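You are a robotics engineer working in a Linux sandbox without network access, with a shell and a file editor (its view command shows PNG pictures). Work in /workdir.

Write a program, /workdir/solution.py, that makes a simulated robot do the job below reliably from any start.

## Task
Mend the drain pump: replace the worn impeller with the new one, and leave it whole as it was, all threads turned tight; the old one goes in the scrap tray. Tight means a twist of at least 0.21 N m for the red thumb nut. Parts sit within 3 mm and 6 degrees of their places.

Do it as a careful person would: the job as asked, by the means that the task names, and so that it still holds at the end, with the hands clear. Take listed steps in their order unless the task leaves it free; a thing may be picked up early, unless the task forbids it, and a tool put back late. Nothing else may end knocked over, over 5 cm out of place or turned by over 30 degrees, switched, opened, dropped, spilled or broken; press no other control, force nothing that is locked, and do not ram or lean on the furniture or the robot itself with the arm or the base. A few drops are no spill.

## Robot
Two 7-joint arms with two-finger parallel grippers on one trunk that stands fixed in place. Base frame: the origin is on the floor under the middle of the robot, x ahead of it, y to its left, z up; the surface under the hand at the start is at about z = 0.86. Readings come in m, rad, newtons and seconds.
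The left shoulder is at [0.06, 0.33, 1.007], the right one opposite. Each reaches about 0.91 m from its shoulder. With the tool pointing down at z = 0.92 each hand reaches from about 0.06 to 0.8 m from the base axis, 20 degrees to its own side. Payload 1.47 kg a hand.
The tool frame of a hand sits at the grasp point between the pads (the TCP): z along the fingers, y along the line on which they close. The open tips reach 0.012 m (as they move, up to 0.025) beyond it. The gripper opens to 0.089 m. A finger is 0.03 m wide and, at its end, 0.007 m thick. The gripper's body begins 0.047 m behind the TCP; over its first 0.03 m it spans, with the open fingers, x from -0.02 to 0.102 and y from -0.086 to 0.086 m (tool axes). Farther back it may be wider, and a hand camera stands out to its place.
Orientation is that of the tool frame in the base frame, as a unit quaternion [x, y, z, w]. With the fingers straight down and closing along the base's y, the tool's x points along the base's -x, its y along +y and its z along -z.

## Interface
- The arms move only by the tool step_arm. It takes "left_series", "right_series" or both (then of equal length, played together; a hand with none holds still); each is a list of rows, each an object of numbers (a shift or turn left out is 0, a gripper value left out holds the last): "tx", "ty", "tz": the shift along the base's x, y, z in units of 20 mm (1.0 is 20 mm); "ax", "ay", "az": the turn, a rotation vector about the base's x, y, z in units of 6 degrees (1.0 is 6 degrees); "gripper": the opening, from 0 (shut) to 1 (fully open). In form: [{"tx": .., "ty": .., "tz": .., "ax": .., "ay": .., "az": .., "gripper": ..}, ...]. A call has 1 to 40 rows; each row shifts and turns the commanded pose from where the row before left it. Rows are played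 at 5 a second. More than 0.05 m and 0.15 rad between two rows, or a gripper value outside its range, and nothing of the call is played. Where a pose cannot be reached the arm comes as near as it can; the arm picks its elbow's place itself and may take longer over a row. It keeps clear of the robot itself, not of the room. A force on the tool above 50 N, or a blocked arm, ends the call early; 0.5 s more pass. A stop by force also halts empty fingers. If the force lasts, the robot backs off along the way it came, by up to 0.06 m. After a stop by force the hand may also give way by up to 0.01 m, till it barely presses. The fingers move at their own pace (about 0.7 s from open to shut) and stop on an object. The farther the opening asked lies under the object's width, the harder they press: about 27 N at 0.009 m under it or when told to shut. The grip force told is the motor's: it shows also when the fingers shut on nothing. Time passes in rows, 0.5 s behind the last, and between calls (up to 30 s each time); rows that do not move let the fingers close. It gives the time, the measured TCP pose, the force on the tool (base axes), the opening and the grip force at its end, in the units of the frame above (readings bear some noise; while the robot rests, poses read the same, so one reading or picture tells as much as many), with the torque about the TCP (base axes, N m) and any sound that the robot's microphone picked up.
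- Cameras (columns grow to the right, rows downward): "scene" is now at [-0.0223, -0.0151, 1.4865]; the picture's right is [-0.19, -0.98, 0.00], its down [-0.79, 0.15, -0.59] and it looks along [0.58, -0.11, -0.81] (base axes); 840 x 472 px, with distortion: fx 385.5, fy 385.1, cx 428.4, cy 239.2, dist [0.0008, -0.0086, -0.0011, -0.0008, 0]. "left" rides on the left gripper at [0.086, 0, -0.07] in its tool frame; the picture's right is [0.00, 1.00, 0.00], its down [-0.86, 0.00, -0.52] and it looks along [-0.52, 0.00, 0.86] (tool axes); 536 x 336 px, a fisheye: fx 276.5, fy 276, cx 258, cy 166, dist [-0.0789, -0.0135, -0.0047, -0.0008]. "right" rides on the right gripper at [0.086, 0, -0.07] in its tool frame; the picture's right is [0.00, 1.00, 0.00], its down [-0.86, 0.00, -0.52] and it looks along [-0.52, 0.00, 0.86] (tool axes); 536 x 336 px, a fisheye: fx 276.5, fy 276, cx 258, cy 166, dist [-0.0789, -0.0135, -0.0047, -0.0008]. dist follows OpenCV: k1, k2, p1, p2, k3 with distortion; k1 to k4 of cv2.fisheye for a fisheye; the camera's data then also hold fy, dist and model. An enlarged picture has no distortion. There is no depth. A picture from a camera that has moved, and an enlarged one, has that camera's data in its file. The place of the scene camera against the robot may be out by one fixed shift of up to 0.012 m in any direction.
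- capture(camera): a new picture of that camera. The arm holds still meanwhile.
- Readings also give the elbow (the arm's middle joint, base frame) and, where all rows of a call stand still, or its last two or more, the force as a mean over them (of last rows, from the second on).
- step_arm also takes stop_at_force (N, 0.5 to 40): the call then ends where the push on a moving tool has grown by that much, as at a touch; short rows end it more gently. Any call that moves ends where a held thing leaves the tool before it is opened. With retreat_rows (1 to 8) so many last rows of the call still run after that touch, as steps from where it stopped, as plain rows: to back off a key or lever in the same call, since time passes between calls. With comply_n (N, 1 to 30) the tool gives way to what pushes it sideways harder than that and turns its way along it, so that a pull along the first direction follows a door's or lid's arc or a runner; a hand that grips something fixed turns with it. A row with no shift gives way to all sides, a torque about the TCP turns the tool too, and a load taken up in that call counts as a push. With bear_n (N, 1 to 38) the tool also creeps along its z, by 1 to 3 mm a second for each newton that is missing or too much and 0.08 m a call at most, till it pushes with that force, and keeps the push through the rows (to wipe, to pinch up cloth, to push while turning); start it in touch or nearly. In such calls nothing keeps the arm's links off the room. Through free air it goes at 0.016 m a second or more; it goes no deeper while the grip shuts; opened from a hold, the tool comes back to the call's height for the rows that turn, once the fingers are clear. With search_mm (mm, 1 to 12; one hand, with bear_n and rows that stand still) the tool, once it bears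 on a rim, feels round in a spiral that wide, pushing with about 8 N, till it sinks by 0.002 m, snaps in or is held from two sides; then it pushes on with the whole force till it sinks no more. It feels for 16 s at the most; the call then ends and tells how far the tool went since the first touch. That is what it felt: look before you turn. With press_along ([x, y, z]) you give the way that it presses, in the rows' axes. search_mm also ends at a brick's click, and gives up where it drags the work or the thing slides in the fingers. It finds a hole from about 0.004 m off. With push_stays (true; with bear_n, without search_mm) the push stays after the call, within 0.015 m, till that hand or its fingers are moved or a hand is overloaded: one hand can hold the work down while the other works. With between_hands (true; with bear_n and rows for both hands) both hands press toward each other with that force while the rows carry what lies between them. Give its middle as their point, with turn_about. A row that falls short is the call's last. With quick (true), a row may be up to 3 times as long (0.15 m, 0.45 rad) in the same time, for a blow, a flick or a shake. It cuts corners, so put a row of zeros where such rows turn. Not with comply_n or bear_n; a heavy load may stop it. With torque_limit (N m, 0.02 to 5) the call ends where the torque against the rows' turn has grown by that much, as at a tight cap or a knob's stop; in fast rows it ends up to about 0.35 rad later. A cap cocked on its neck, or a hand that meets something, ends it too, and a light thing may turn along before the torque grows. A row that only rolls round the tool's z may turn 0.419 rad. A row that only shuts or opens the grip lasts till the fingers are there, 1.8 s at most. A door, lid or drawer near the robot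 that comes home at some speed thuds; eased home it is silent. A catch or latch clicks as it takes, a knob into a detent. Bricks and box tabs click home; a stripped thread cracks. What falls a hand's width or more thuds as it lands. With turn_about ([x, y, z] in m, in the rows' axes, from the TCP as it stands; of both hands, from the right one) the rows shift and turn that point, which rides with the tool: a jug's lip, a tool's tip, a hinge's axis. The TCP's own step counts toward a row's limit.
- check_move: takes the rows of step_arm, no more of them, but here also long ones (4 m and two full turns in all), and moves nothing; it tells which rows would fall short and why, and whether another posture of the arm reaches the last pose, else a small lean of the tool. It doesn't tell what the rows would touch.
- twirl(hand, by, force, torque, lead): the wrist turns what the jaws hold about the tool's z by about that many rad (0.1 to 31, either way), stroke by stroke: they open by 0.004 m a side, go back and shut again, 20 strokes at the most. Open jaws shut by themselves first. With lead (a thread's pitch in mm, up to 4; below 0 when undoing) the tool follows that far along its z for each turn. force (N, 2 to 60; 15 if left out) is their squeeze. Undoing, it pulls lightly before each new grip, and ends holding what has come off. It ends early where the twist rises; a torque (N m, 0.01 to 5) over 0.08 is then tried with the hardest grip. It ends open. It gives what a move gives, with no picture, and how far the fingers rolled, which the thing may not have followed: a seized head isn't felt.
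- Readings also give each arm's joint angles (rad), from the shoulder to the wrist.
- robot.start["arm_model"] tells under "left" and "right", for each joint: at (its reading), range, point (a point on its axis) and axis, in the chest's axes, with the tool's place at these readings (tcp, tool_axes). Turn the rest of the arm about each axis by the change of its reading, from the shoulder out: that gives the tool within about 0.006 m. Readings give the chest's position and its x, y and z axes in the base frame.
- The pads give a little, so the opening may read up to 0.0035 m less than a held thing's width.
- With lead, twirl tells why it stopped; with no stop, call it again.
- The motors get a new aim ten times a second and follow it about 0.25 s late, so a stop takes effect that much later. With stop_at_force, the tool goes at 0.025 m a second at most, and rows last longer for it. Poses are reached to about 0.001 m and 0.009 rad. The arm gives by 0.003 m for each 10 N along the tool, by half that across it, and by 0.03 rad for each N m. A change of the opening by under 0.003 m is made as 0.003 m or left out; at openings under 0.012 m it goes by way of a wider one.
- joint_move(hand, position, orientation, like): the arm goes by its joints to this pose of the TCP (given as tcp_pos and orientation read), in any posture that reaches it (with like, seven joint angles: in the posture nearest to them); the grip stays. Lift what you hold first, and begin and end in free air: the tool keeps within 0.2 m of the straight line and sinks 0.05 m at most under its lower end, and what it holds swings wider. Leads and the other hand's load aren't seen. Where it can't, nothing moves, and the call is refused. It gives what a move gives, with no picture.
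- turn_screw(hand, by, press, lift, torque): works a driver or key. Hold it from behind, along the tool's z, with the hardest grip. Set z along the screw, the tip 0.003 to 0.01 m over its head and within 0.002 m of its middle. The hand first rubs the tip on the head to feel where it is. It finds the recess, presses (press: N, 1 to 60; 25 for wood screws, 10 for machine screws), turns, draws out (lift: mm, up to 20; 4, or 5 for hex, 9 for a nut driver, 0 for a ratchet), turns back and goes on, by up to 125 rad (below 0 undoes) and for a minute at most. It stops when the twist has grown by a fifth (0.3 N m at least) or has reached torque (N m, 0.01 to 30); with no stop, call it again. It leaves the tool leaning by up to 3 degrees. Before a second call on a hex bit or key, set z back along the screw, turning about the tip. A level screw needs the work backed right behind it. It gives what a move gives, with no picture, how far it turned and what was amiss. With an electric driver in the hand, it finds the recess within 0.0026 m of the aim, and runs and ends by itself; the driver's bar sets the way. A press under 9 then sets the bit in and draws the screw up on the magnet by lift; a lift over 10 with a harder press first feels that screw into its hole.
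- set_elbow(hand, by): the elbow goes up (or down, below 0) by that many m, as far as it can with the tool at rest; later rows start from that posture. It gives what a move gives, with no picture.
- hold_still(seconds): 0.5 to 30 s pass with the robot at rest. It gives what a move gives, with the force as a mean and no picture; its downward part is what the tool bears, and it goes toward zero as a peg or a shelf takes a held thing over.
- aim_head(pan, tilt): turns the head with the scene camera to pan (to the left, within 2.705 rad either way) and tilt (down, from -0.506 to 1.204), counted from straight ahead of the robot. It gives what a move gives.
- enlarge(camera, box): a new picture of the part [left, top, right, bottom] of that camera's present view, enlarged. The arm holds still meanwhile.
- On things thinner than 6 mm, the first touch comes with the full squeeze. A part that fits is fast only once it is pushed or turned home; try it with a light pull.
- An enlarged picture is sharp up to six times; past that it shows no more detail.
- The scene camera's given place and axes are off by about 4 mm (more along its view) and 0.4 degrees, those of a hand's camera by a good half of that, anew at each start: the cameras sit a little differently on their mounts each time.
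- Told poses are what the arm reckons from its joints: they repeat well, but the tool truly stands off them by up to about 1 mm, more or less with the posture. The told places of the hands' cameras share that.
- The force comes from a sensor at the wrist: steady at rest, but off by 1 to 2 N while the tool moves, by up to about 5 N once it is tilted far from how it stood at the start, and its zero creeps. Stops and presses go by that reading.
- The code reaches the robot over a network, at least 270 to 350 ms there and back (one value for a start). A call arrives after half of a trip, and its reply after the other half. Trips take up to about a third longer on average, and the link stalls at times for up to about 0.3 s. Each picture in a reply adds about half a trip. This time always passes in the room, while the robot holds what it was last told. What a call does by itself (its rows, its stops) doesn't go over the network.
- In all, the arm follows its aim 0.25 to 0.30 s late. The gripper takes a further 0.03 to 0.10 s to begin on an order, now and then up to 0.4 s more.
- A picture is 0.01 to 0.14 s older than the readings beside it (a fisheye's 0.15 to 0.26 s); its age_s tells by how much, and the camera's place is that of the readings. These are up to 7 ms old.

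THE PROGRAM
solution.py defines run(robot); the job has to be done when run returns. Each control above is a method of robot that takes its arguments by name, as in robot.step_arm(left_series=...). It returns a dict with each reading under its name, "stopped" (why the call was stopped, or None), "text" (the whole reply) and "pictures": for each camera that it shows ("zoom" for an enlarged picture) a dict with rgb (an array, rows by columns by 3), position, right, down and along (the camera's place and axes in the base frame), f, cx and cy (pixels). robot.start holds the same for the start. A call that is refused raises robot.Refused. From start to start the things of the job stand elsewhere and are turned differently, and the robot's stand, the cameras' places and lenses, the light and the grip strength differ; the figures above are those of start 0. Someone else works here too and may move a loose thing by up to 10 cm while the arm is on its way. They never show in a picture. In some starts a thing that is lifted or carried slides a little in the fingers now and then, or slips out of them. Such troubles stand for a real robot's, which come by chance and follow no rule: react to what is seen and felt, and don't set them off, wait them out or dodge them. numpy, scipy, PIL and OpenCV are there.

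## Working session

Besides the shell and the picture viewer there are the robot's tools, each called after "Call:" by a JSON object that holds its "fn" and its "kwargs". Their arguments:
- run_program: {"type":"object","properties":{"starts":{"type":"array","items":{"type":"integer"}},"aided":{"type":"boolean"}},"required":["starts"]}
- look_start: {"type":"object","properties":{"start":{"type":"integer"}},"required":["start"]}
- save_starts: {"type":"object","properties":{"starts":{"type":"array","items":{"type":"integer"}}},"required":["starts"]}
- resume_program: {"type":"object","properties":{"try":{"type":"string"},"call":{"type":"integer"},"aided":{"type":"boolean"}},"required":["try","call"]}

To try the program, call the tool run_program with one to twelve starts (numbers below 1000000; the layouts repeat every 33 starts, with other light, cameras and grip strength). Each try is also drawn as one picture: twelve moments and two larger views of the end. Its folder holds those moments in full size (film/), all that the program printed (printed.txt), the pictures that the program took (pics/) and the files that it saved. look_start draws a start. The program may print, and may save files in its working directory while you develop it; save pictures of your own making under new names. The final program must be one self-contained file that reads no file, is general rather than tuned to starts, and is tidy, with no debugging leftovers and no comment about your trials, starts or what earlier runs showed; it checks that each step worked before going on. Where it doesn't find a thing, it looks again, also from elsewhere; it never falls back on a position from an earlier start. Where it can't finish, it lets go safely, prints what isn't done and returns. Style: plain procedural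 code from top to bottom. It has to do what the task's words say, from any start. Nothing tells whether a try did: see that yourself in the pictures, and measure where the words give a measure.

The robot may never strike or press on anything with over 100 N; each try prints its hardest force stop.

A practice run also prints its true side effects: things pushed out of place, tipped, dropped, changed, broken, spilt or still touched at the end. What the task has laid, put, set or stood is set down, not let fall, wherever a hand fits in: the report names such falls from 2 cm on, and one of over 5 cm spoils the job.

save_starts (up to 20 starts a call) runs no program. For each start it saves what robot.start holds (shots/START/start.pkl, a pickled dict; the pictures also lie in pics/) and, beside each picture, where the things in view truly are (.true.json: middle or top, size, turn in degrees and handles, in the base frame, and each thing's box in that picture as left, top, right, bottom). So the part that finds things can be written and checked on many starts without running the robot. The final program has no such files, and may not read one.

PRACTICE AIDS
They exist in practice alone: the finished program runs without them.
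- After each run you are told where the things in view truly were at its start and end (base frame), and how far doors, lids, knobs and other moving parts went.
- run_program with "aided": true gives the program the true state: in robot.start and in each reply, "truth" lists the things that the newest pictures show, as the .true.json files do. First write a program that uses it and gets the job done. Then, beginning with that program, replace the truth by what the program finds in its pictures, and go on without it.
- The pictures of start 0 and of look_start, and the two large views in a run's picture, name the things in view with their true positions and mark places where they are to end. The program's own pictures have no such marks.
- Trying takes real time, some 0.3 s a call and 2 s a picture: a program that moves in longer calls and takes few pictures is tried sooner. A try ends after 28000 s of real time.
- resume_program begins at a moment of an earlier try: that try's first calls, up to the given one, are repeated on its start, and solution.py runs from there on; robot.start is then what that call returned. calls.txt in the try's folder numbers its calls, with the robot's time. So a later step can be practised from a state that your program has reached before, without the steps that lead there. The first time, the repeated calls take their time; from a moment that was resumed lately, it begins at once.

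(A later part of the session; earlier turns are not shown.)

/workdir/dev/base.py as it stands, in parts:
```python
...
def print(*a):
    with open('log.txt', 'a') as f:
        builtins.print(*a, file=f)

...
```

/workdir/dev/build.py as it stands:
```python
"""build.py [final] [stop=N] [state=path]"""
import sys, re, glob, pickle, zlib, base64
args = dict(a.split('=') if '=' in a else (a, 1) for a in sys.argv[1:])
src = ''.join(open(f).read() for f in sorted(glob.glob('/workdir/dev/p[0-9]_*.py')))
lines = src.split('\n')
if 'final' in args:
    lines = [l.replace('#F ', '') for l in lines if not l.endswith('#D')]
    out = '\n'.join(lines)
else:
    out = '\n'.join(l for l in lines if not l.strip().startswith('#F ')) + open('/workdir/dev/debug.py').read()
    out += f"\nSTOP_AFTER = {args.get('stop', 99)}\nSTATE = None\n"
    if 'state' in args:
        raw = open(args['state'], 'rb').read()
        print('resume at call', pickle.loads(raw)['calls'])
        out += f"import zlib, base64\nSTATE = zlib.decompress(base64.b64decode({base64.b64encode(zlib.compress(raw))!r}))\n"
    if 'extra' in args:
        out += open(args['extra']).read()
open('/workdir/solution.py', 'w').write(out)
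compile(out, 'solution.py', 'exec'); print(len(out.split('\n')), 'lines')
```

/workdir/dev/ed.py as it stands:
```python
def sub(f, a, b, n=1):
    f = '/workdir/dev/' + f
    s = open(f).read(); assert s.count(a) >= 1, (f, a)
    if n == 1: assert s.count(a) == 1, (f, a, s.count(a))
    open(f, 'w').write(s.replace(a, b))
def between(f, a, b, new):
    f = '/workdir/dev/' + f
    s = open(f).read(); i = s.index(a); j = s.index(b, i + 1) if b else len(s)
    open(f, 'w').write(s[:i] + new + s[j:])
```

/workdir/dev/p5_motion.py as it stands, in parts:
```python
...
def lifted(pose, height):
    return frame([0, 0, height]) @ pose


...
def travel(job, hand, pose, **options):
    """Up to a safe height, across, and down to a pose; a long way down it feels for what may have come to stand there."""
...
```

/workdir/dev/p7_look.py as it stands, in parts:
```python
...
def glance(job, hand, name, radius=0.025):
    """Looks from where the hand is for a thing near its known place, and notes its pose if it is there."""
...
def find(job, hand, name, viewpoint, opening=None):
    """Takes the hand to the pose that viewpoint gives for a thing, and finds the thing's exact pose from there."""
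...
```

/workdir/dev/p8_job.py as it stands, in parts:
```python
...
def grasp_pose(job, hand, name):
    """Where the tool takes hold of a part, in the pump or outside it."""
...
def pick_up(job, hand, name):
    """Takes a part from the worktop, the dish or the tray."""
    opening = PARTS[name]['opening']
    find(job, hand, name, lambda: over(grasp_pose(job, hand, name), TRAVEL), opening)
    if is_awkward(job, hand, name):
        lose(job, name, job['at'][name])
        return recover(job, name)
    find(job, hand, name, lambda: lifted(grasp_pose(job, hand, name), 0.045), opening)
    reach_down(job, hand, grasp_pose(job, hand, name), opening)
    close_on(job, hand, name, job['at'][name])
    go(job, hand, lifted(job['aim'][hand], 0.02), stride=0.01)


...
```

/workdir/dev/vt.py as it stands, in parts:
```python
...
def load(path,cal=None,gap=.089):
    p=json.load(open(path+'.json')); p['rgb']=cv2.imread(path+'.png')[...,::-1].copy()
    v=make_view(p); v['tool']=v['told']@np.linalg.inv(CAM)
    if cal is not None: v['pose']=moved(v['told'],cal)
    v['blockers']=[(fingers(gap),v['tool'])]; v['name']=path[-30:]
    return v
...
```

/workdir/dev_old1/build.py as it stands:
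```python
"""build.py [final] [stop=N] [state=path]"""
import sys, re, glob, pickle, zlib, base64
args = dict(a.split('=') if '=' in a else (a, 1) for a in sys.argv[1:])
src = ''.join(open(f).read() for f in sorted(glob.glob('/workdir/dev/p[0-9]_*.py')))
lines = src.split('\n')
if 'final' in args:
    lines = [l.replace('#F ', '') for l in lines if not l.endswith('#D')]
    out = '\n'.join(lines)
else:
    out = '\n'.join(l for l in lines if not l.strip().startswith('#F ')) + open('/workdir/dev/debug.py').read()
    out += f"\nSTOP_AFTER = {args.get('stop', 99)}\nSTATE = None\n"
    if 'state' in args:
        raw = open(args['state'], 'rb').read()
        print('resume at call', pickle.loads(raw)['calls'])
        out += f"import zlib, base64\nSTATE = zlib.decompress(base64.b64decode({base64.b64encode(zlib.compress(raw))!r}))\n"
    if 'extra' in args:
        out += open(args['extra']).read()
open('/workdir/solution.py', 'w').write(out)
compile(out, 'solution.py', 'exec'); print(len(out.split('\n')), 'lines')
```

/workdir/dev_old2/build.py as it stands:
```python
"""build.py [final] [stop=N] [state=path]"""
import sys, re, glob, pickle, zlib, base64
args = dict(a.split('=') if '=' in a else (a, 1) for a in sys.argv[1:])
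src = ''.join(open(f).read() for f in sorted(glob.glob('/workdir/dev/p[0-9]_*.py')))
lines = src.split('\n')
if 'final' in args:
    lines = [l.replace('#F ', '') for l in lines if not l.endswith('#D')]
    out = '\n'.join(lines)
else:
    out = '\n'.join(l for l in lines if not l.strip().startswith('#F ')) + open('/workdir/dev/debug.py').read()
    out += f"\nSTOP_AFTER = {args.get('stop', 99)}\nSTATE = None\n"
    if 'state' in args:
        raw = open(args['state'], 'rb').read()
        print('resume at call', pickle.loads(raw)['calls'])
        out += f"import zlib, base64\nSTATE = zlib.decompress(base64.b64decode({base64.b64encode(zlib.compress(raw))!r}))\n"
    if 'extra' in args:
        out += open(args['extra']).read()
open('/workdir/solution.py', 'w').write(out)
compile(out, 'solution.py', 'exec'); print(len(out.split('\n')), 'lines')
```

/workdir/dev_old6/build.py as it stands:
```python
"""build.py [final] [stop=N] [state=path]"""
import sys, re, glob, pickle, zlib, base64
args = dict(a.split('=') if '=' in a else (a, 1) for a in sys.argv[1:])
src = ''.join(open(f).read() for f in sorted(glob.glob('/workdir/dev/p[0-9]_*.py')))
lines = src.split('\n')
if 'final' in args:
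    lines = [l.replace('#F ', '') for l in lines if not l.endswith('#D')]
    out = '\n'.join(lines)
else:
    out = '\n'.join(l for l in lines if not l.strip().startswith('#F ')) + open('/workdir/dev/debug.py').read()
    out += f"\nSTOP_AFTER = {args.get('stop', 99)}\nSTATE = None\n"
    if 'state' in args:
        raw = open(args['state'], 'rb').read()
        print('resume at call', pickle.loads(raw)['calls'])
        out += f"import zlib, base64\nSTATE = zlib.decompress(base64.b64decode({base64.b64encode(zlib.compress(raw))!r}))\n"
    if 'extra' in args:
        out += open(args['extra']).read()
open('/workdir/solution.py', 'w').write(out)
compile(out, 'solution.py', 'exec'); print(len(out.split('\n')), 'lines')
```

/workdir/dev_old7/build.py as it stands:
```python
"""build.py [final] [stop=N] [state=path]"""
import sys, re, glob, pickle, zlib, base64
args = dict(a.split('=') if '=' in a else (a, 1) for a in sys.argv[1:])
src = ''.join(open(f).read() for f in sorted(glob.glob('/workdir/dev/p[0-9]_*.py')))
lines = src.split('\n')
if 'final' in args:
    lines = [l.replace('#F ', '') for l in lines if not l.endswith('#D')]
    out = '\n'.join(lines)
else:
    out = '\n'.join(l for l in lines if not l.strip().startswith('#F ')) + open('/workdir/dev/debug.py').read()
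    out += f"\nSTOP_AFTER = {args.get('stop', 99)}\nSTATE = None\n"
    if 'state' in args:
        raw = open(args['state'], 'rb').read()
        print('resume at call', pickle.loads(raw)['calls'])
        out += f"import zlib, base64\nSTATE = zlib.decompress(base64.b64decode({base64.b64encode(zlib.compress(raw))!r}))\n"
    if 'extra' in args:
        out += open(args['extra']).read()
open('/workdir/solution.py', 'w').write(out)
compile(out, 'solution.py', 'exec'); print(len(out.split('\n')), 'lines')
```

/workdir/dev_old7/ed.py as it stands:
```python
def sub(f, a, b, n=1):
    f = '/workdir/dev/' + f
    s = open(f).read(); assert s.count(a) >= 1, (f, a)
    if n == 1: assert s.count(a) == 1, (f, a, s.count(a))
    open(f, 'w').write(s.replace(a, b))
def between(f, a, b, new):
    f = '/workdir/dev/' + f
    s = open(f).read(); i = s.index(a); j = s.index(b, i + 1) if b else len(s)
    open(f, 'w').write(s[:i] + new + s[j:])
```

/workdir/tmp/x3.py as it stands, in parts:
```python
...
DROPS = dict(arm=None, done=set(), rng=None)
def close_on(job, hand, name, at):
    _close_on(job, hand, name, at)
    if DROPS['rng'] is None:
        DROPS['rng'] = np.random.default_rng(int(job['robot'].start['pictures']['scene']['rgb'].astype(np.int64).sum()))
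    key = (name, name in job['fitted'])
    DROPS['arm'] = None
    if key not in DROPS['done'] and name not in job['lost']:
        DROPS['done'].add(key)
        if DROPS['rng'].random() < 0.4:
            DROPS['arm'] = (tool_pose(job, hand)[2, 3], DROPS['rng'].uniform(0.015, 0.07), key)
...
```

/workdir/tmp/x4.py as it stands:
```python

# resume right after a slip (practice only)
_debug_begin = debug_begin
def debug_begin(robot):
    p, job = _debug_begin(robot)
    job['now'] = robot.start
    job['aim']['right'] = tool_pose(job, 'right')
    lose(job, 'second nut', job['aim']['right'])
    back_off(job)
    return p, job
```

```bash
cd /workdir; ls runs | tail -3; grep -v "fallen" runs/044_start252/log.txt | sed -n 1,75p | cut -c1-210
```

```text
043_start284
043_start295
044_start252
===== step 10 screw on the second nut calls=418 t=None wall=0
  [419] t=949 r n=15 p=[405.2, -276.5, 1089.8] yaw=119.0 e=[0.6, -0.5, -0.2] F=[-0.7, 0.1, 0.5] T=[0.0, -0.1, -0.01] g=38.4  
  <1> glance second nut share=1.00 at=[404.9, -276.8, 860.4] yaw=-13.8 tilt=0.0 err=[0.9, -0.8, 0.4] dyaw=84.2 truetilt=0
arm room second nut 0.017
  [421] t=951 r n=1 p=[405.2, -277.4, 1050.1] yaw=118.7 e=[0.3, -0.6, 0.1] F=[-0.8, 0.4, 0.7] T=[-0.04, -0.11, 0.02] g=38.4  
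  [422] t=956 r n=24 p=[405.2, -276.8, 932.1] yaw=119.2 e=[0.3, -0.0, 0.1] F=[-0.7, 0.1, 0.6] T=[0.01, -0.1, 0.0] g=38.4 {'stop_at_force': 8} 
  <2> glance second nut share=0.03 at=[407.3, -276.5, 860.0] yaw=-13.8 tilt=0.0 err=[-86.7, 29.5, 0.0] dyaw=84.2 truetilt=0
  [424] t=962 r n=18 p=[375.6, -281.0, 1141.0] yaw=8.6 e=[0.3, 0.3, 1.0] F=[-0.9, 0.1, 0.8] T=[0.0, -0.13, -0.02] g=38.4  
  <3> scan second nut share=0.75 at=[493.9, -306.0, 860.8] yaw=-13.8 tilt=0.0 err=[-0.1, 0.0, 0.8] dyaw=84.2 truetilt=0
  [426] t=966 r n=16 p=[494.2, -306.3, 1050.6] yaw=119.0 e=[0.3, -0.3, 0.6] F=[-1.3, 0.6, 0.9] T=[-0.06, -0.15, 0.01] g=38.4  
  [427] t=969 r n=24 p=[494.4, -305.6, 1018.9] yaw=119.0 e=[0.0, 0.0, 0.0] F=[-0.6, 0.1, 0.9] T=[0.01, -0.09, 0.0] g=38.4 {'stop_at_force': 8} stopped in row 9 (right hand): the force on the tool changed
!!!!! TROUBLE screw on the second nut the right hand did not get where it should ['screw_on:1692', 'fetch:1389', 'pick_up:1329', 'find:1175', 'travel:687', 'go:674']
  [428] t=971 r n=2 p=[494.7, -305.7, 1019.1] yaw=119.1 e=[0.3, -0.1, 0.2] F=[-0.9, 0.3, 0.8] T=[-0.02, -0.13, 0.0] g=44.3  
  [429] t=975 r n=6 p=[494.4, -306.0, 1090.9] yaw=119.0 e=[0.0, -0.4, 0.9] F=[-0.8, 0.4, 0.8] T=[-0.04, -0.11, 0.0] g=44.3 {'stop_at_force': 12} 
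  [430] t=976 r n=1 p=[494.5, -306.1, 1089.8] yaw=119.0 e=[0.6, -0.1, -0.2] F=[-0.7, 0.7, 0.9] T=[-0.09, -0.09, 0.0] g=38.4  
  <4> glance second nut share=1.00 at=[494.2, -306.8, 860.3] yaw=-13.8 tilt=0.0 err=[0.2, -0.8, 0.3] dyaw=84.2 truetilt=0
arm room second nut -0.025
  [432] t=982 r n=25 p=[474.5, -288.9, 1104.7] yaw=-88.5 e=[0.8, -1.0, -0.3] F=[-1.0, 0.5, 0.8] T=[-0.06, -0.14, 0.0] g=70.3  
  [434] t=986 r n=12 p=[335.2, -314.9, 1104.0] yaw=3.1 e=[0.8, 0.4, -1.0] F=[-0.6, 0.5, 0.4] T=[-0.06, -0.08, 0.0] g=70.3  
  [436] t=990 r n=12 p=[336.1, -335.9, 1106.4] yaw=94.9 e=[0.1, -0.6, 1.4] F=[-0.9, 0.4, 0.5] T=[-0.04, -0.12, 0.0] g=70.3  
DROP fits 0.62 0.52 1
  [438] t=997 r n=5 p=[491.8, -266.6, 1105.2] yaw=94.8 e=[0.9, 0.1, 0.2] F=[-0.8, 0.4, 0.7] T=[-0.05, -0.09, -0.01] g=70.3  
  [440] t=1000 r n=12 p=[334.2, -314.7, 1104.9] yaw=2.9 e=[-0.3, 0.5, -0.1] F=[-0.8, 0.4, 0.2] T=[-0.04, -0.1, 0.0] g=70.3  
  [442] t=1004 r n=12 p=[334.9, -355.1, 1104.9] yaw=-88.5 e=[-0.6, 0.1, -0.1] F=[-1.1, 0.6, 0.2] T=[-0.06, -0.14, -0.01] g=70.3  
DROP fits 0.68 0.51 2
arm room second nut -0.025
option 0.0068 [ 0.495 -0.305  0.892] twist 72 slant -30
  [445] t=1014 r n=20 p=[495.6, -305.2, 1091.5] yaw=75.0 e=[0.8, -0.4, 1.5] F=[-1.0, 0.5, 0.5] T=[-0.08, -0.14, -0.01] g=70.3  
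  [446] t=1016 r n=4 p=[494.8, -306.2, 1050.8] yaw=74.9 S=-30 e=[0.0, -1.4, 0.8] F=[-1.5, 0.7, 0.4] T=[-0.07, -0.16, 0.1] g=38.4  
  [447] t=1023 r n=27 p=[495.0, -304.9, 916.2] yaw=74.9 S=-30 e=[0.2, -0.1, 0.5] F=[-1.2, 0.7, 0.9] T=[-0.02, -0.13, 0.07] g=38.4 {'stop_at_force': 8} 
  [448] t=1025 r n=5 p=[494.6, -305.2, 891.0] yaw=74.9 S=-30 e=[-0.2, -0.4, -0.7] F=[-1.0, 0.5, 1.0] T=[0.01, -0.12, 0.07] g=38.4 {'stop_at_force': 6} 
  [449] t=1027 r n=2 p=[494.6, -305.2, 891.1] yaw=74.9 S=-30 e=[-0.1, -0.2, -0.2] F=[-1.1, 0.3, 0.8] T=[0.02, -0.12, 0.07] g=27.5  
  [450] t=1030 r n=9 p=[495.1, -305.1, 917.3] yaw=74.9 S=-30 e=[0.4, -0.1, 0.0] F=[-0.7, 0.4, 0.4] T=[-0.01, -0.06, 0.03] g=27.5 {'stop_at_force': 7} 
  [451] t=1034 r n=16 p=[494.8, -304.8, 1090.1] yaw=75.2 e=[-0.1, 0.3, 0.1] F=[-1.2, 0.5, 0.5] T=[-0.06, -0.16, 0.0] g=27.5  
option 0.0167 [ 0.582 -0.16   0.89 ] twist -18 slant -30
check right hand would fall short: row 7, 8 (row 7: the arm is stretched; short by 0.008 m and 0.105 rad; another posture of the arm reaches the last pose)
option 0.0159 [ 0.594 -0.136  0.89 ] twist -35 slant -30
check right hand would fall short: row 8, 9 (row 8: the arm is stretched; short by 0.009 m and 0.14 rad; another posture of the arm reaches the last pose)
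option 0.0153 [ 0.593 -0.184  0.89 ] twist 0 slant -30
check right hand would fall short: row 6, 7 (row 6: the arm is stretched; short by 0.011 m and 0.157 rad; another posture of the arm reaches the last pose)
option 0.0148 [ 0.448 -0.014  0.89 ] twist 51 slant -30
  [456] t=1040 r n=10 p=[447.6, -15.2, 1089.6] yaw=90.2 e=[-0.3, -0.7, -0.4] F=[-0.8, 0.5, 0.3] T=[-0.06, -0.1, 0.0] g=27.5  
bare 0.052 0.052 0.028
  [458] t=1042 r n=4 p=[447.4, -15.3, 1050.7] yaw=89.8 S=-30 e=[-0.5, -0.8, 0.7] F=[-1.2, 0.3, 0.3] T=[-0.01, -0.1, 0.07] g=27.5  
  [459] t=1048 r n=28 p=[447.7, -14.6, 916.4] yaw=89.9 S=-30 e=[-0.2, -0.1, 1.7] F=[-1.0, 0.5, 0.2] T=[-0.02, -0.08, 0.05] g=27.5 {'stop_at_force': 8} 
  [460] t=1050 r n=5 p=[447.7, -14.7, 896.0] yaw=90.0 S=-30 e=[-0.2, -0.2, 0.3] F=[-1.3, 0.3, 0.4] T=[0.0, -0.12, 0.08] g=27.5 {'stop_at_force': 4} 
  [461] t=1053 r n=15 p=[448.2, -14.6, 891.1] yaw=90.0 S=-30 e=[0.0, 0.0, 0.0] F=[-1.5, 0.0, 1.1] T=[0.04, -0.13, 0.08] g=27.5 {'stop_at_force': 3} stopped in row 8 (right hand): the force on the tool changed
laid second nut [ 0.4485 -0.016   0.8609] 2 1.4
  [462] t=1055 r n=2 p=[448.2, -14.6, 891.1] yaw=89.9 S=-30 e=[0.0, 0.0, 0.0] F=[-1.1, 0.2, 0.5] T=[0.03, -0.09, 0.06] g=37.6  
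  [463] t=1056 r n=3 p=[448.2, -15.2, 921.0] yaw=89.9 S=-30 e=[0.0, -0.6, -0.1] F=[-1.2, 0.8, 0.2] T=[-0.07, -0.1, 0.06] g=37.6  
  [464] t=1059 r n=9 p=[448.4, -14.9, 1089.5] yaw=90.2 e=[0.2, 0.1, -0.5] F=[-0.5, 0.1, 0.5] T=[0.0, -0.06, -0.01] g=37.6  
  [465] t=1064 r n=18 p=[434.8, -0.4, 1104.6] yaw=-52.7 e=[-1.1, -0.3, -0.4] F=[-1.6, 0.2, 0.8] T=[-0.01, -0.22, 0.0] g=69.5  
  [467] t=1068 r n=12 p=[432.9, -29.0, 1104.1] yaw=39.0 e=[0.4, -0.4, -0.9] F=[-1.1, 0.6, 0.6] T=[-0.07, -0.14, 0.01] g=69.5  
  [469] t=1072 r n=12 p=[461.7, -31.7, 1104.4] yaw=130.6 e=[0.7, -0.5, -0.6] F=[-1.2, 0.0, 0.3] T=[0.02, -0.16, 0.0] g=69.5  
DROP fits 0.75 0.53 3
  [471] t=1081 r n=2 p=[422.5, 14.2, 1104.5] yaw=130.6 e=[0.3, -0.1, -0.5] F=[-1.0, 0.5, 0.3] T=[-0.04, -0.13, 0.0] g=69.5  
  [473] t=1085 r n=12 p=[478.7, 9.2, 1104.3] yaw=38.6 e=[-0.7, 0.2, -0.7] F=[-1.6, 0.2, 0.4] T=[-0.02, -0.22, -0.01] g=69.5  
  [475] t=1089 r n=12 p=[473.3, -48.9, 1105.3] yaw=-52.7 e=[0.8, -1.0, 0.3] F=[-1.4, 0.0, 0.6] T=[0.01, -0.2, -0.01] g=69.5  
DROP fits 0.98 0.62 0
arm room second nut 0.069
  [477] t=1098 r n=18 p=[447.9, -15.9, 1090.1] yaw=91.1 e=[-0.6, 0.3, 0.1] F=[-1.0, 0.4, 0.6] T=[-0.05, -0.13, 0.0] g=69.5  
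  [478] t=1100 r n=2 p=[448.2, -15.7, 1050.1] yaw=91.0 e=[-0.3, 0.5, 0.1] F=[-1.3, 0.4, 0.3] T=[-0.05, -0.17, -0.01] g=37.6  
  [479] t=1106 r n=28 p=[447.7, -16.1, 913.3] yaw=91.0 e=[-0.8, 0.1, 1.4] F=[-1.2, 0.0, 0.4] T=[0.01, -0.16, 0.0] g=37.6 {'stop_at_force': 8} 
  [480] t=1108 r n=5 p=[448.3, -15.8, 888.3] yaw=90.3 e=[-0.2, 0.4, 0.4] F=[-1.1, 0.2, 0.6] T=[-0.01, -0.15, 0.0] g=37.6 {'stop_at_force': 6} 
  [481] t=1110 r n=2 p=[448.4, -15.7, 888.6] yaw=90.5 e=[0.0, 0.2, 0.4] F=[-1.3, 0.3, 0.9] T=[-0.01, -0.19, 0.0] g=27.5  
  [482] t=1113 r n=9 p=[448.3, -16.2, 914.5] yaw=90.5 e=[-0.1, -0.3, 0.3] F=[-1.2, 0.1, 0.6] T=[-0.01, -0.17, -0.01] g=27.5 {'stop_at_force': 7} 
  [483] t=1116 r n=13 p=[448.3, -16.0, 1089.6] yaw=90.5 e=[-0.0, 0.1, -0.4] F=[-1.4, 0.5, 0.3] T=[-0.05, -0.19, -0.01] g=27.5  
  [484] t=1119 r n=8 p=[461.0, -229.2, 1089.5] yaw=95.5 e=[-0.3, 0.5, -0.5] F=[-1.3, 0.8, 0.3] T=[-0.09, -0.17, 0.0] g=27.5  
  <17> glance pump share=0.83 at=[455.6, -147.2, 860.0] yaw=-86.8 tilt=0.1 err=[0.6, -0.1, -0.0] dyaw=-0.8 truetilt=0
  <18> hold second nut share=1.00 at=[461.3, -229.6, 1061.8] yaw=8.6 tilt=0.2 err=[0.3, -0.5, 0.8] dyaw=85.6 truetilt=0
  [487] t=1125 r n=17 p=[458.9, -200.1, 1039.7] yaw=95.4 e=[0.2, -0.1, -0.1] F=[-1.5, 0.3, 0.4] T=[-0.03, -0.2, 0.0] g=27.5 {'stop_at_force': 5} 
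  [488] t=1127 r n=13 p=[458.8, -200.3, 1035.3] yaw=95.4 e=[0.0, 0.0, 0.0] F=[-1.1, 0.3, 0.2] T=[-0.02, -0.15, 0.0] g=27.5 {'stop_at_force': 4} stopped in row 5 (right hand): the force on the tool changed
lowered second nut 0 20.5
  [489] t=1145 r n=3 p=[454.1, -203.8, 1020.6] yaw=91.6 e=[0.0, 0.0, 0.0] F=[8.8, 2.7, 7.4] T=[-0.04, -0.34, -0.06] g=27.5 {'bear_n': 8, 'search_mm': 4} 
searched second nut 0 5.8
```

```bash
cd /workdir/dev; cat > ../tmp/e.py <<'EOF'
from ed import *
sub('p8_job.py', """    find(job, hand, name, lambda: lifted(grasp_pose(job, hand, name), 0.045), opening)
""", """    travel(job, hand, lifted(grasp_pose(job, hand, name), 0.045))
    if not glance(job, hand, name):
        raise RuntimeError(f'the {name} is no longer there')
""")
EOF
PYTHONPATH=. python ../tmp/e.py; cd ..; grep -n "TROUBLE" runs/030_start157/log.txt | head -2 | cut -c1-200; grep -B3 -m1 "TROUBLE" runs/030_start157/log.txt | cut -c1-160; python -c "
import pickle; print(pickle.load(open('runs/030_start157/state7.pkl','rb'))['job'].keys()); print(pickle.load(open('runs/043_start201/state3.pkl','rb'))['job'].keys())"; sed 's/NAME/strainer/' tmp/x4.tpl > tmp/x4.py; python dev/build.py stop=7 state=runs/030_start157/state7.pkl extra=tmp/x4.py
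```

```text
272:!!!!! TROUBLE put the worn impeller in the tray the worn impeller slipped out of the fingers ['scrap_worn:1483', 'find:1026', 'travel:617', 'go:595', 'check_hold:583']
350:!!!!! TROUBLE put back the strainer the fingers missed the strainer ['put_in:1306', 'fetch:1214', 'pick_up:1163', 'close_on:1645', 'close_on:1145']
  [240] t=521 l n=3 p=[437.5, 26.6, 917.4] yaw=63.8 e=[0.4, -0.5, 0.8] F=[-0.4, -0.2, -0.1] T=[0.03, -0.04, -0.01] g=14.1  
DROP[worn impeller,table,78]
  [241] t=526 l n=22 p=[402.4, 172.2, 1089.1] yaw=-25.0 e=[0.1, 0.5, -0.9] F=[-0.5, -0.1, -0.3] T=[0.03, -0.05, 0.0] g=2.3  
!!!!! TROUBLE put the worn impeller in the tray the worn impeller slipped out of the fingers ['scrap_worn:1483', 'find:1026', 'travel:617', 'go:595', 'check_hol
dict_keys(['now', 'head', 'aim', 'camera', 'at', 'sides', 'lost', 'held', 'working', 'fitted', 'scene shift', 'front', 'behind the pump', 'bare', 'clutter', 'tall', 'plan'])
dict_keys(['now', 'head', 'aim', 'camera', 'at', 'sides', 'lost', 'blocked', 'mistaken', 'held', 'working', 'fitted', 'scene shift', 'front', 'behind the pump', 'bare', 'clutter', 'tall', 'plan'])
resume at call 301
1933 lines
```

```bash
cd /workdir; sed -n 340,400p runs/030_start157/log.txt | cut -c1-170 | grep -n "TROUBLE\|truetilt\|g=[0-9]\.\|g=[0-9][0-9]\.[0-9] *$" | head -40
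```

```text
2:  [302] t=649 r n=7 p=[444.4, -59.7, 1089.1] yaw=14.8 e=[0.3, 0.2, -0.9] F=[-0.2, 0.2, 0.2] T=[-0.04, -0.03, 0.0] g=31.5  
3:  <43> glance strainer share=0.91 at=[444.4, -59.4, 860.3] yaw=-100.4 tilt=0.0 err=[0.4, 0.6, 0.3] dyaw=0.6 truetilt=0
4:  [304] t=651 r n=1 p=[443.6, -59.5, 1050.1] yaw=15.1 e=[-0.8, -0.1, 0.1] F=[0.0, 0.2, 0.5] T=[-0.02, 0.02, -0.01] g=31.5  
6:  <44> glance strainer share=0.94 at=[447.9, -43.1, 860.1] yaw=-100.4 tilt=0.0 err=[-12.1, -49.1, 0.1] dyaw=-0.4 truetilt=0
7:  [307] t=658 r n=9 p=[448.1, -42.7, 1051.0] yaw=34.9 e=[0.2, 0.4, 1.0] F=[0.0, 0.2, 0.7] T=[-0.01, 0.01, 0.0] g=31.5  
10:  [310] t=667 r n=2 p=[447.9, -42.8, 920.7] yaw=34.9 e=[-0.2, 0.1, 0.2] F=[-0.2, 0.1, 0.5] T=[0.0, 0.0, -0.01] g=5.7  
11:!!!!! TROUBLE put back the strainer the fingers missed the strainer ['put_in:1306', 'fetch:1214', 'pick_up:1163', 'close_on:1645', 'close_on:1145']
12:  [311] t=669 r n=2 p=[447.9, -42.8, 920.6] yaw=34.9 e=[0.0, 0.0, -0.1] F=[-0.2, 0.1, 0.6] T=[-0.01, -0.02, -0.01] g=39.7  
14:  [313] t=677 r n=1 p=[447.9, -43.5, 1090.1] yaw=34.9 e=[-0.0, -0.4, 0.1] F=[-0.1, 0.1, 0.2] T=[0.0, 0.01, -0.01] g=31.5  
15:  <45> glance strainer share=0.02 at=[446.0, -43.4, 860.0] yaw=-100.4 tilt=0.0 err=[-14.0, -49.4, 0.0] dyaw=-0.4 truetilt=0
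16:  [315] t=679 r n=2 p=[423.5, -61.0, 1139.6] yaw=36.6 e=[-0.3, -0.0, -0.4] F=[0.3, 0.0, -0.3] T=[0.0, 0.05, 0.0] g=31.5  
17:  <46> scan strainer share=0.83 at=[459.8, 6.9, 860.2] yaw=-100.4 tilt=0.0 err=[-0.2, 0.9, 0.2] dyaw=-0.4 truetilt=0
18:  [317] t=682 r n=3 p=[459.8, 6.1, 1090.5] yaw=35.3 e=[0.0, -0.8, 0.5] F=[0.0, 0.2, 0.0] T=[-0.04, 0.03, 0.0] g=31.5  
19:  <47> glance strainer share=0.92 at=[460.0, 6.5, 860.0] yaw=-100.4 tilt=0.0 err=[-0.1, 0.4, 0.0] dyaw=-0.4 truetilt=0
20:  [319] t=684 r n=2 p=[460.0, 7.2, 1049.8] yaw=35.3 e=[0.1, 0.8, -0.2] F=[-0.1, 0.2, 0.2] T=[-0.02, 0.02, -0.01] g=31.5  
22:  <48> glance strainer share=0.94 at=[460.0, 6.6, 859.9] yaw=-100.4 tilt=0.1 err=[-0.1, 0.6, -0.1] dyaw=-0.4 truetilt=0
23:  [322] t=690 r n=1 p=[460.2, 7.1, 944.0] yaw=34.8 e=[0.3, 0.5, 0.0] F=[0.2, 0.0, 0.4] T=[0.01, 0.06, -0.01] g=31.5  
25:  [324] t=694 r n=2 p=[460.0, 6.4, 920.0] yaw=35.1 e=[0.1, 0.0, 0.2] F=[0.0, 0.2, 0.2] T=[-0.02, 0.03, 0.0] g=15.5  
26:  [325] t=695 r n=3 p=[460.0, 6.1, 939.9] yaw=35.1 e=[0.1, -0.3, 0.1] F=[0.2, 0.4, -0.2] T=[-0.05, 0.06, 0.0] g=15.5  
27:  [326] t=698 r n=13 p=[329.2, -79.3, 1090.6] yaw=57.0 e=[0.0, 0.0, 0.0] F=[-0.4, 0.1, 0.4] T=[-0.01, -0.04, -0.01] g=5.3  stopped in row 13 (right hand): the held thing 
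28:!!!!! TROUBLE put back the strainer the strainer slipped out of the fingers ['put_in:1307', 'lower_into_pump:1273', 'find:1026', 'travel:617', 'go:595', 'check_hold:583']
29:  [327] t=700 r n=2 p=[329.1, -79.1, 1090.7] yaw=57.0 e=[-0.1, 0.2, 0.1] F=[0.1, 0.3, 0.3] T=[-0.04, 0.03, -0.02] g=40.3  
31:  [329] t=704 r n=12 p=[303.9, -55.0, 1104.7] yaw=-35.0 e=[-0.6, 0.4, -0.3] F=[0.1, 0.1, -0.1] T=[-0.02, 0.03, 0.0] g=70.3  
32:  [331] t=707 r n=10 p=[307.0, -81.1, 1104.7] yaw=45.3 e=[0.2, -0.0, -0.3] F=[0.0, 0.0, 0.1] T=[0.0, 0.01, -0.01] g=70.3  
33:  [333] t=711 r n=10 p=[333.4, -83.5, 1105.2] yaw=125.5 e=[0.9, -0.3, 0.2] F=[-0.5, 0.2, 0.2] T=[-0.02, -0.05, -0.01] g=70.3  
34:  <49> fallen strainer share=0.00 at=[0.0, 0.0, 0.0] yaw=0.0 tilt=0.0 err=[-553.0, 138.0, -860.0] dyaw=171.0 truetilt=150
35:  <50> fallen strainer share=0.00 at=[0.0, 0.0, 0.0] yaw=0.0 tilt=0.0 err=[-553.0, 138.0, -860.0] dyaw=171.0 truetilt=150
36:  <51> fallen strainer share=0.00 at=[0.0, 0.0, 0.0] yaw=0.0 tilt=0.0 err=[-553.0, 138.0, -860.0] dyaw=171.0 truetilt=150
37:  [335] t=716 r n=20 p=[313.2, -67.3, 1105.2] yaw=-37.4 e=[-0.2, -0.4, 0.2] F=[0.2, 0.0, 0.1] T=[0.01, 0.04, 0.0] g=70.3  
38:  [337] t=719 r n=10 p=[313.6, -92.7, 1105.2] yaw=43.3 e=[-1.1, -0.1, 0.2] F=[0.2, -0.1, 0.1] T=[0.02, 0.04, 0.0] g=70.3  
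39:  [339] t=723 r n=10 p=[340.3, -94.8, 1105.1] yaw=122.9 e=[-0.0, 0.9, 0.1] F=[-0.1, -0.1, 0.0] T=[0.01, 0.01, -0.01] g=70.3  
40:  <52> fallen strainer share=0.00 at=[0.0, 0.0, 0.0] yaw=0.0 tilt=0.0 err=[-553.0, 138.0, -860.0] dyaw=171.0 truetilt=150
41:  <53> fallen strainer share=0.00 at=[0.0, 0.0, 0.0] yaw=0.0 tilt=0.0 err=[-553.0, 138.0, -860.0] dyaw=171.0 truetilt=150
42:  <54> fallen strainer share=0.00 at=[0.0, 0.0, 0.0] yaw=0.0 tilt=0.0 err=[-553.0, 138.0, -860.0] dyaw=171.0 truetilt=150
43:  [341] t=726 r n=10 p=[306.7, -98.9, 1140.7] yaw=43.0 e=[-0.7, 0.5, 0.7] F=[0.0, 0.4, 0.2] T=[-0.06, 0.01, -0.01] g=70.3  
44:  <55> scan strainer share=0.33 at=[329.4, -80.3, 858.3] yaw=-78.4 tilt=0.0 err=[-223.6, 57.7, -1.7] dyaw=92.6 truetilt=150
45:  [343] t=730 r n=14 p=[357.5, -90.6, 1139.6] yaw=157.5 e=[0.4, -0.2, -0.4] F=[-0.1, 0.0, 0.2] T=[-0.01, 0.0, 0.0] g=70.3  
46:  <56> scan strainer share=0.51 at=[533.0, -125.4, 857.9] yaw=-78.4 tilt=0.0 err=[-20.0, 12.6, -2.1] dyaw=92.6 truetilt=150
47:  [345] t=737 r n=28 p=[320.6, -51.8, 1139.9] yaw=-71.4 e=[0.7, -1.3, -0.1] F=[-0.1, 0.1, -0.1] T=[-0.01, 0.0, 0.0] g=70.3  
48:  <57> scan strainer share=0.30 at=[330.0, -81.4, 860.4] yaw=-78.4 tilt=0.0 err=[-223.0, 56.6, 0.4] dyaw=92.6 truetilt=150
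```

Call:
{"fn": "resume_program", "kwargs": {"try": "030_start157", "call": 329, "aided": true}}

```text
refused: try: one of 042_start295, 042_start277, 042_start210, 043_start277, 043_start222, 043_start267, 043_start201, 043_start252, 043_start284, 043_start210, 043_start295, 044_start252
```

```bash
cd /workdir; awk '/DROP\[strainer/{f++} f>1' runs/043_start252/log.txt | head -5 | cut -c1-120; python dev/build.py stop=4 state=runs/043_start252/state4.pkl extra=tmp/x4.py
```

```text
DROP[strainer,80]
  [267] t=616 r n=2 p=[555.4, -100.0, 965.0] yaw=-90.1 S=80 e=[-0.3, -0.0, 0.1] F=[-1.7, 1.0, 0.7] T=[0.04, 0.06, 0.13] 
  [268] t=618 r n=3 p=[555.4, -100.0, 995.0] yaw=-89.7 S=80 e=[-0.3, -0.0, 0.1] F=[-1.2, 0.8, 0.2] T=[-0.02, 0.06, 0.12]
  [269] t=621 r n=13 p=[556.2, -99.7, 1090.6] yaw=-90.4 e=[0.7, 0.3, 0.6] F=[-0.5, 0.5, 0.3] T=[-0.08, -0.08, 0.0] g=31.
  [270] t=623 r n=3 p=[447.5, -130.5, 1105.8] yaw=-66.7 e=[-0.5, -0.8, 0.8] F=[-0.9, 0.6, 0.4] T=[-0.07, -0.12, -0.01] g
resume at call 190
1933 lines
```

Call:
{"fn": "resume_program", "kwargs": {"try": "043_start252", "call": 269, "aided": true}}

```text
start 252: the program ran to its end; ended at 896 s after 98 calls; force stops 0; side effects: none; picture: runs/045_start252/film.png
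truly, at the start (base frame, m): drain pump motor middle [0.455, -0.147, 0.934], turned -87.0 degrees; new impeller middle [0.463, 0.096, 0.877], turned 92.0 degrees; pump cover middle [0.444, -0.148, 0.976], turned -87.0 degrees; red thumb nut middle [0.452, -0.094, 0.995], turned -87.0 degrees; red thumb nut middle [0.458, -0.2, 0.995], turned -87.0 degrees; drain scrap top [0.585, 0.06, 0.864], turned 90.0 degrees; spares dish middle [0.463, 0.096, 0.866], turned 92.0 degrees; scrap tray middle [0.585, 0.06, 0.866], turned 90.0 degrees; silver bangle middle [0.7, 0.09, 0.864], turned 90.0 degrees; button back middle [0.679, -0.021, 0.862], turned 90.0 degrees; folded glasses middle [0.7, 0.23, 0.881], turned -100.0 degrees; button back middle [0.668, -0.066, 0.862], turned 90.0 degrees
truly, at the end (base frame, m): drain pump motor middle [0.455, -0.147, 0.934], turned -87.0 degrees; new impeller middle [0.463, 0.096, 0.877], turned 92.0 degrees; lint strainer middle [0.573, -0.067, 0.883], turned -25.0 degrees; pump cover middle [0.588, -0.191, 0.898], turned -79.0 degrees; red thumb nut middle [0.492, -0.012, 0.868], turned -157.0 degrees; red thumb nut middle [0.404, -0.276, 0.868], turned -98.0 degrees; worn impeller middle [0.455, -0.147, 0.943], turned -87.0 degrees; drain scrap top [0.585, 0.06, 0.864], turned 90.0 degrees; pump leaflet middle [0.501, -0.552, 0.993], turned -86.0 degrees
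truly, parts that move: button press ram slides from 0 (shut) to 92 (open) mm: -0 at the start, -0 to -0 on the way, -0 at the end
```

```bash
cd /workdir; grep "DROP\|TROUBLE\|laid\|option\|set down\|hold" runs/045_start252/log.txt | cut -c1-170; sed -i 's/def close_on(job, hand, name, at):/def close_on(job, hand, name, at, part=None):/; s/_close_on(job, hand, name, at)$/_close_on(job, hand, name, at, part)/' tmp/x3.py; python dev/build.py extra=tmp/x3.py
```

```text
DROP fits 0.0 0.32 94
DROP fits 0.45 0.84 178
DROP fits 0.45 0.87 179
option -0.0067 [ 0.523 -0.085  0.9  ] twist 32 slant -30
option -0.0184 [ 0.612 -0.066  0.899] twist 94 slant 52
laid strainer [ 0.6156 -0.0721  0.8952] 99 -0.6
DROP fits 0.32 0.83 96
DROP fits 0.24 0.82 97
option 0.0092 [ 0.607 -0.057  0.9  ] twist 93 slant -30
option 0.0077 [ 0.577 -0.054  0.888] twist -103 slant 52
laid strainer [ 0.5781 -0.0584  0.8682] 15 -0.6
DROP fits 0.8 0.4 2
DROP fits 0.95 0.27 0
  <22> hold strainer share=0.99 at=[571.9, -68.3, 899.4] yaw=-92.3 tilt=0.3 err=[-0.1, -1.2, 0.4] dyaw=-67.3 truetilt=0
set down strainer [ 0.5727 -0.0674  0.8602]
1946 lines
```

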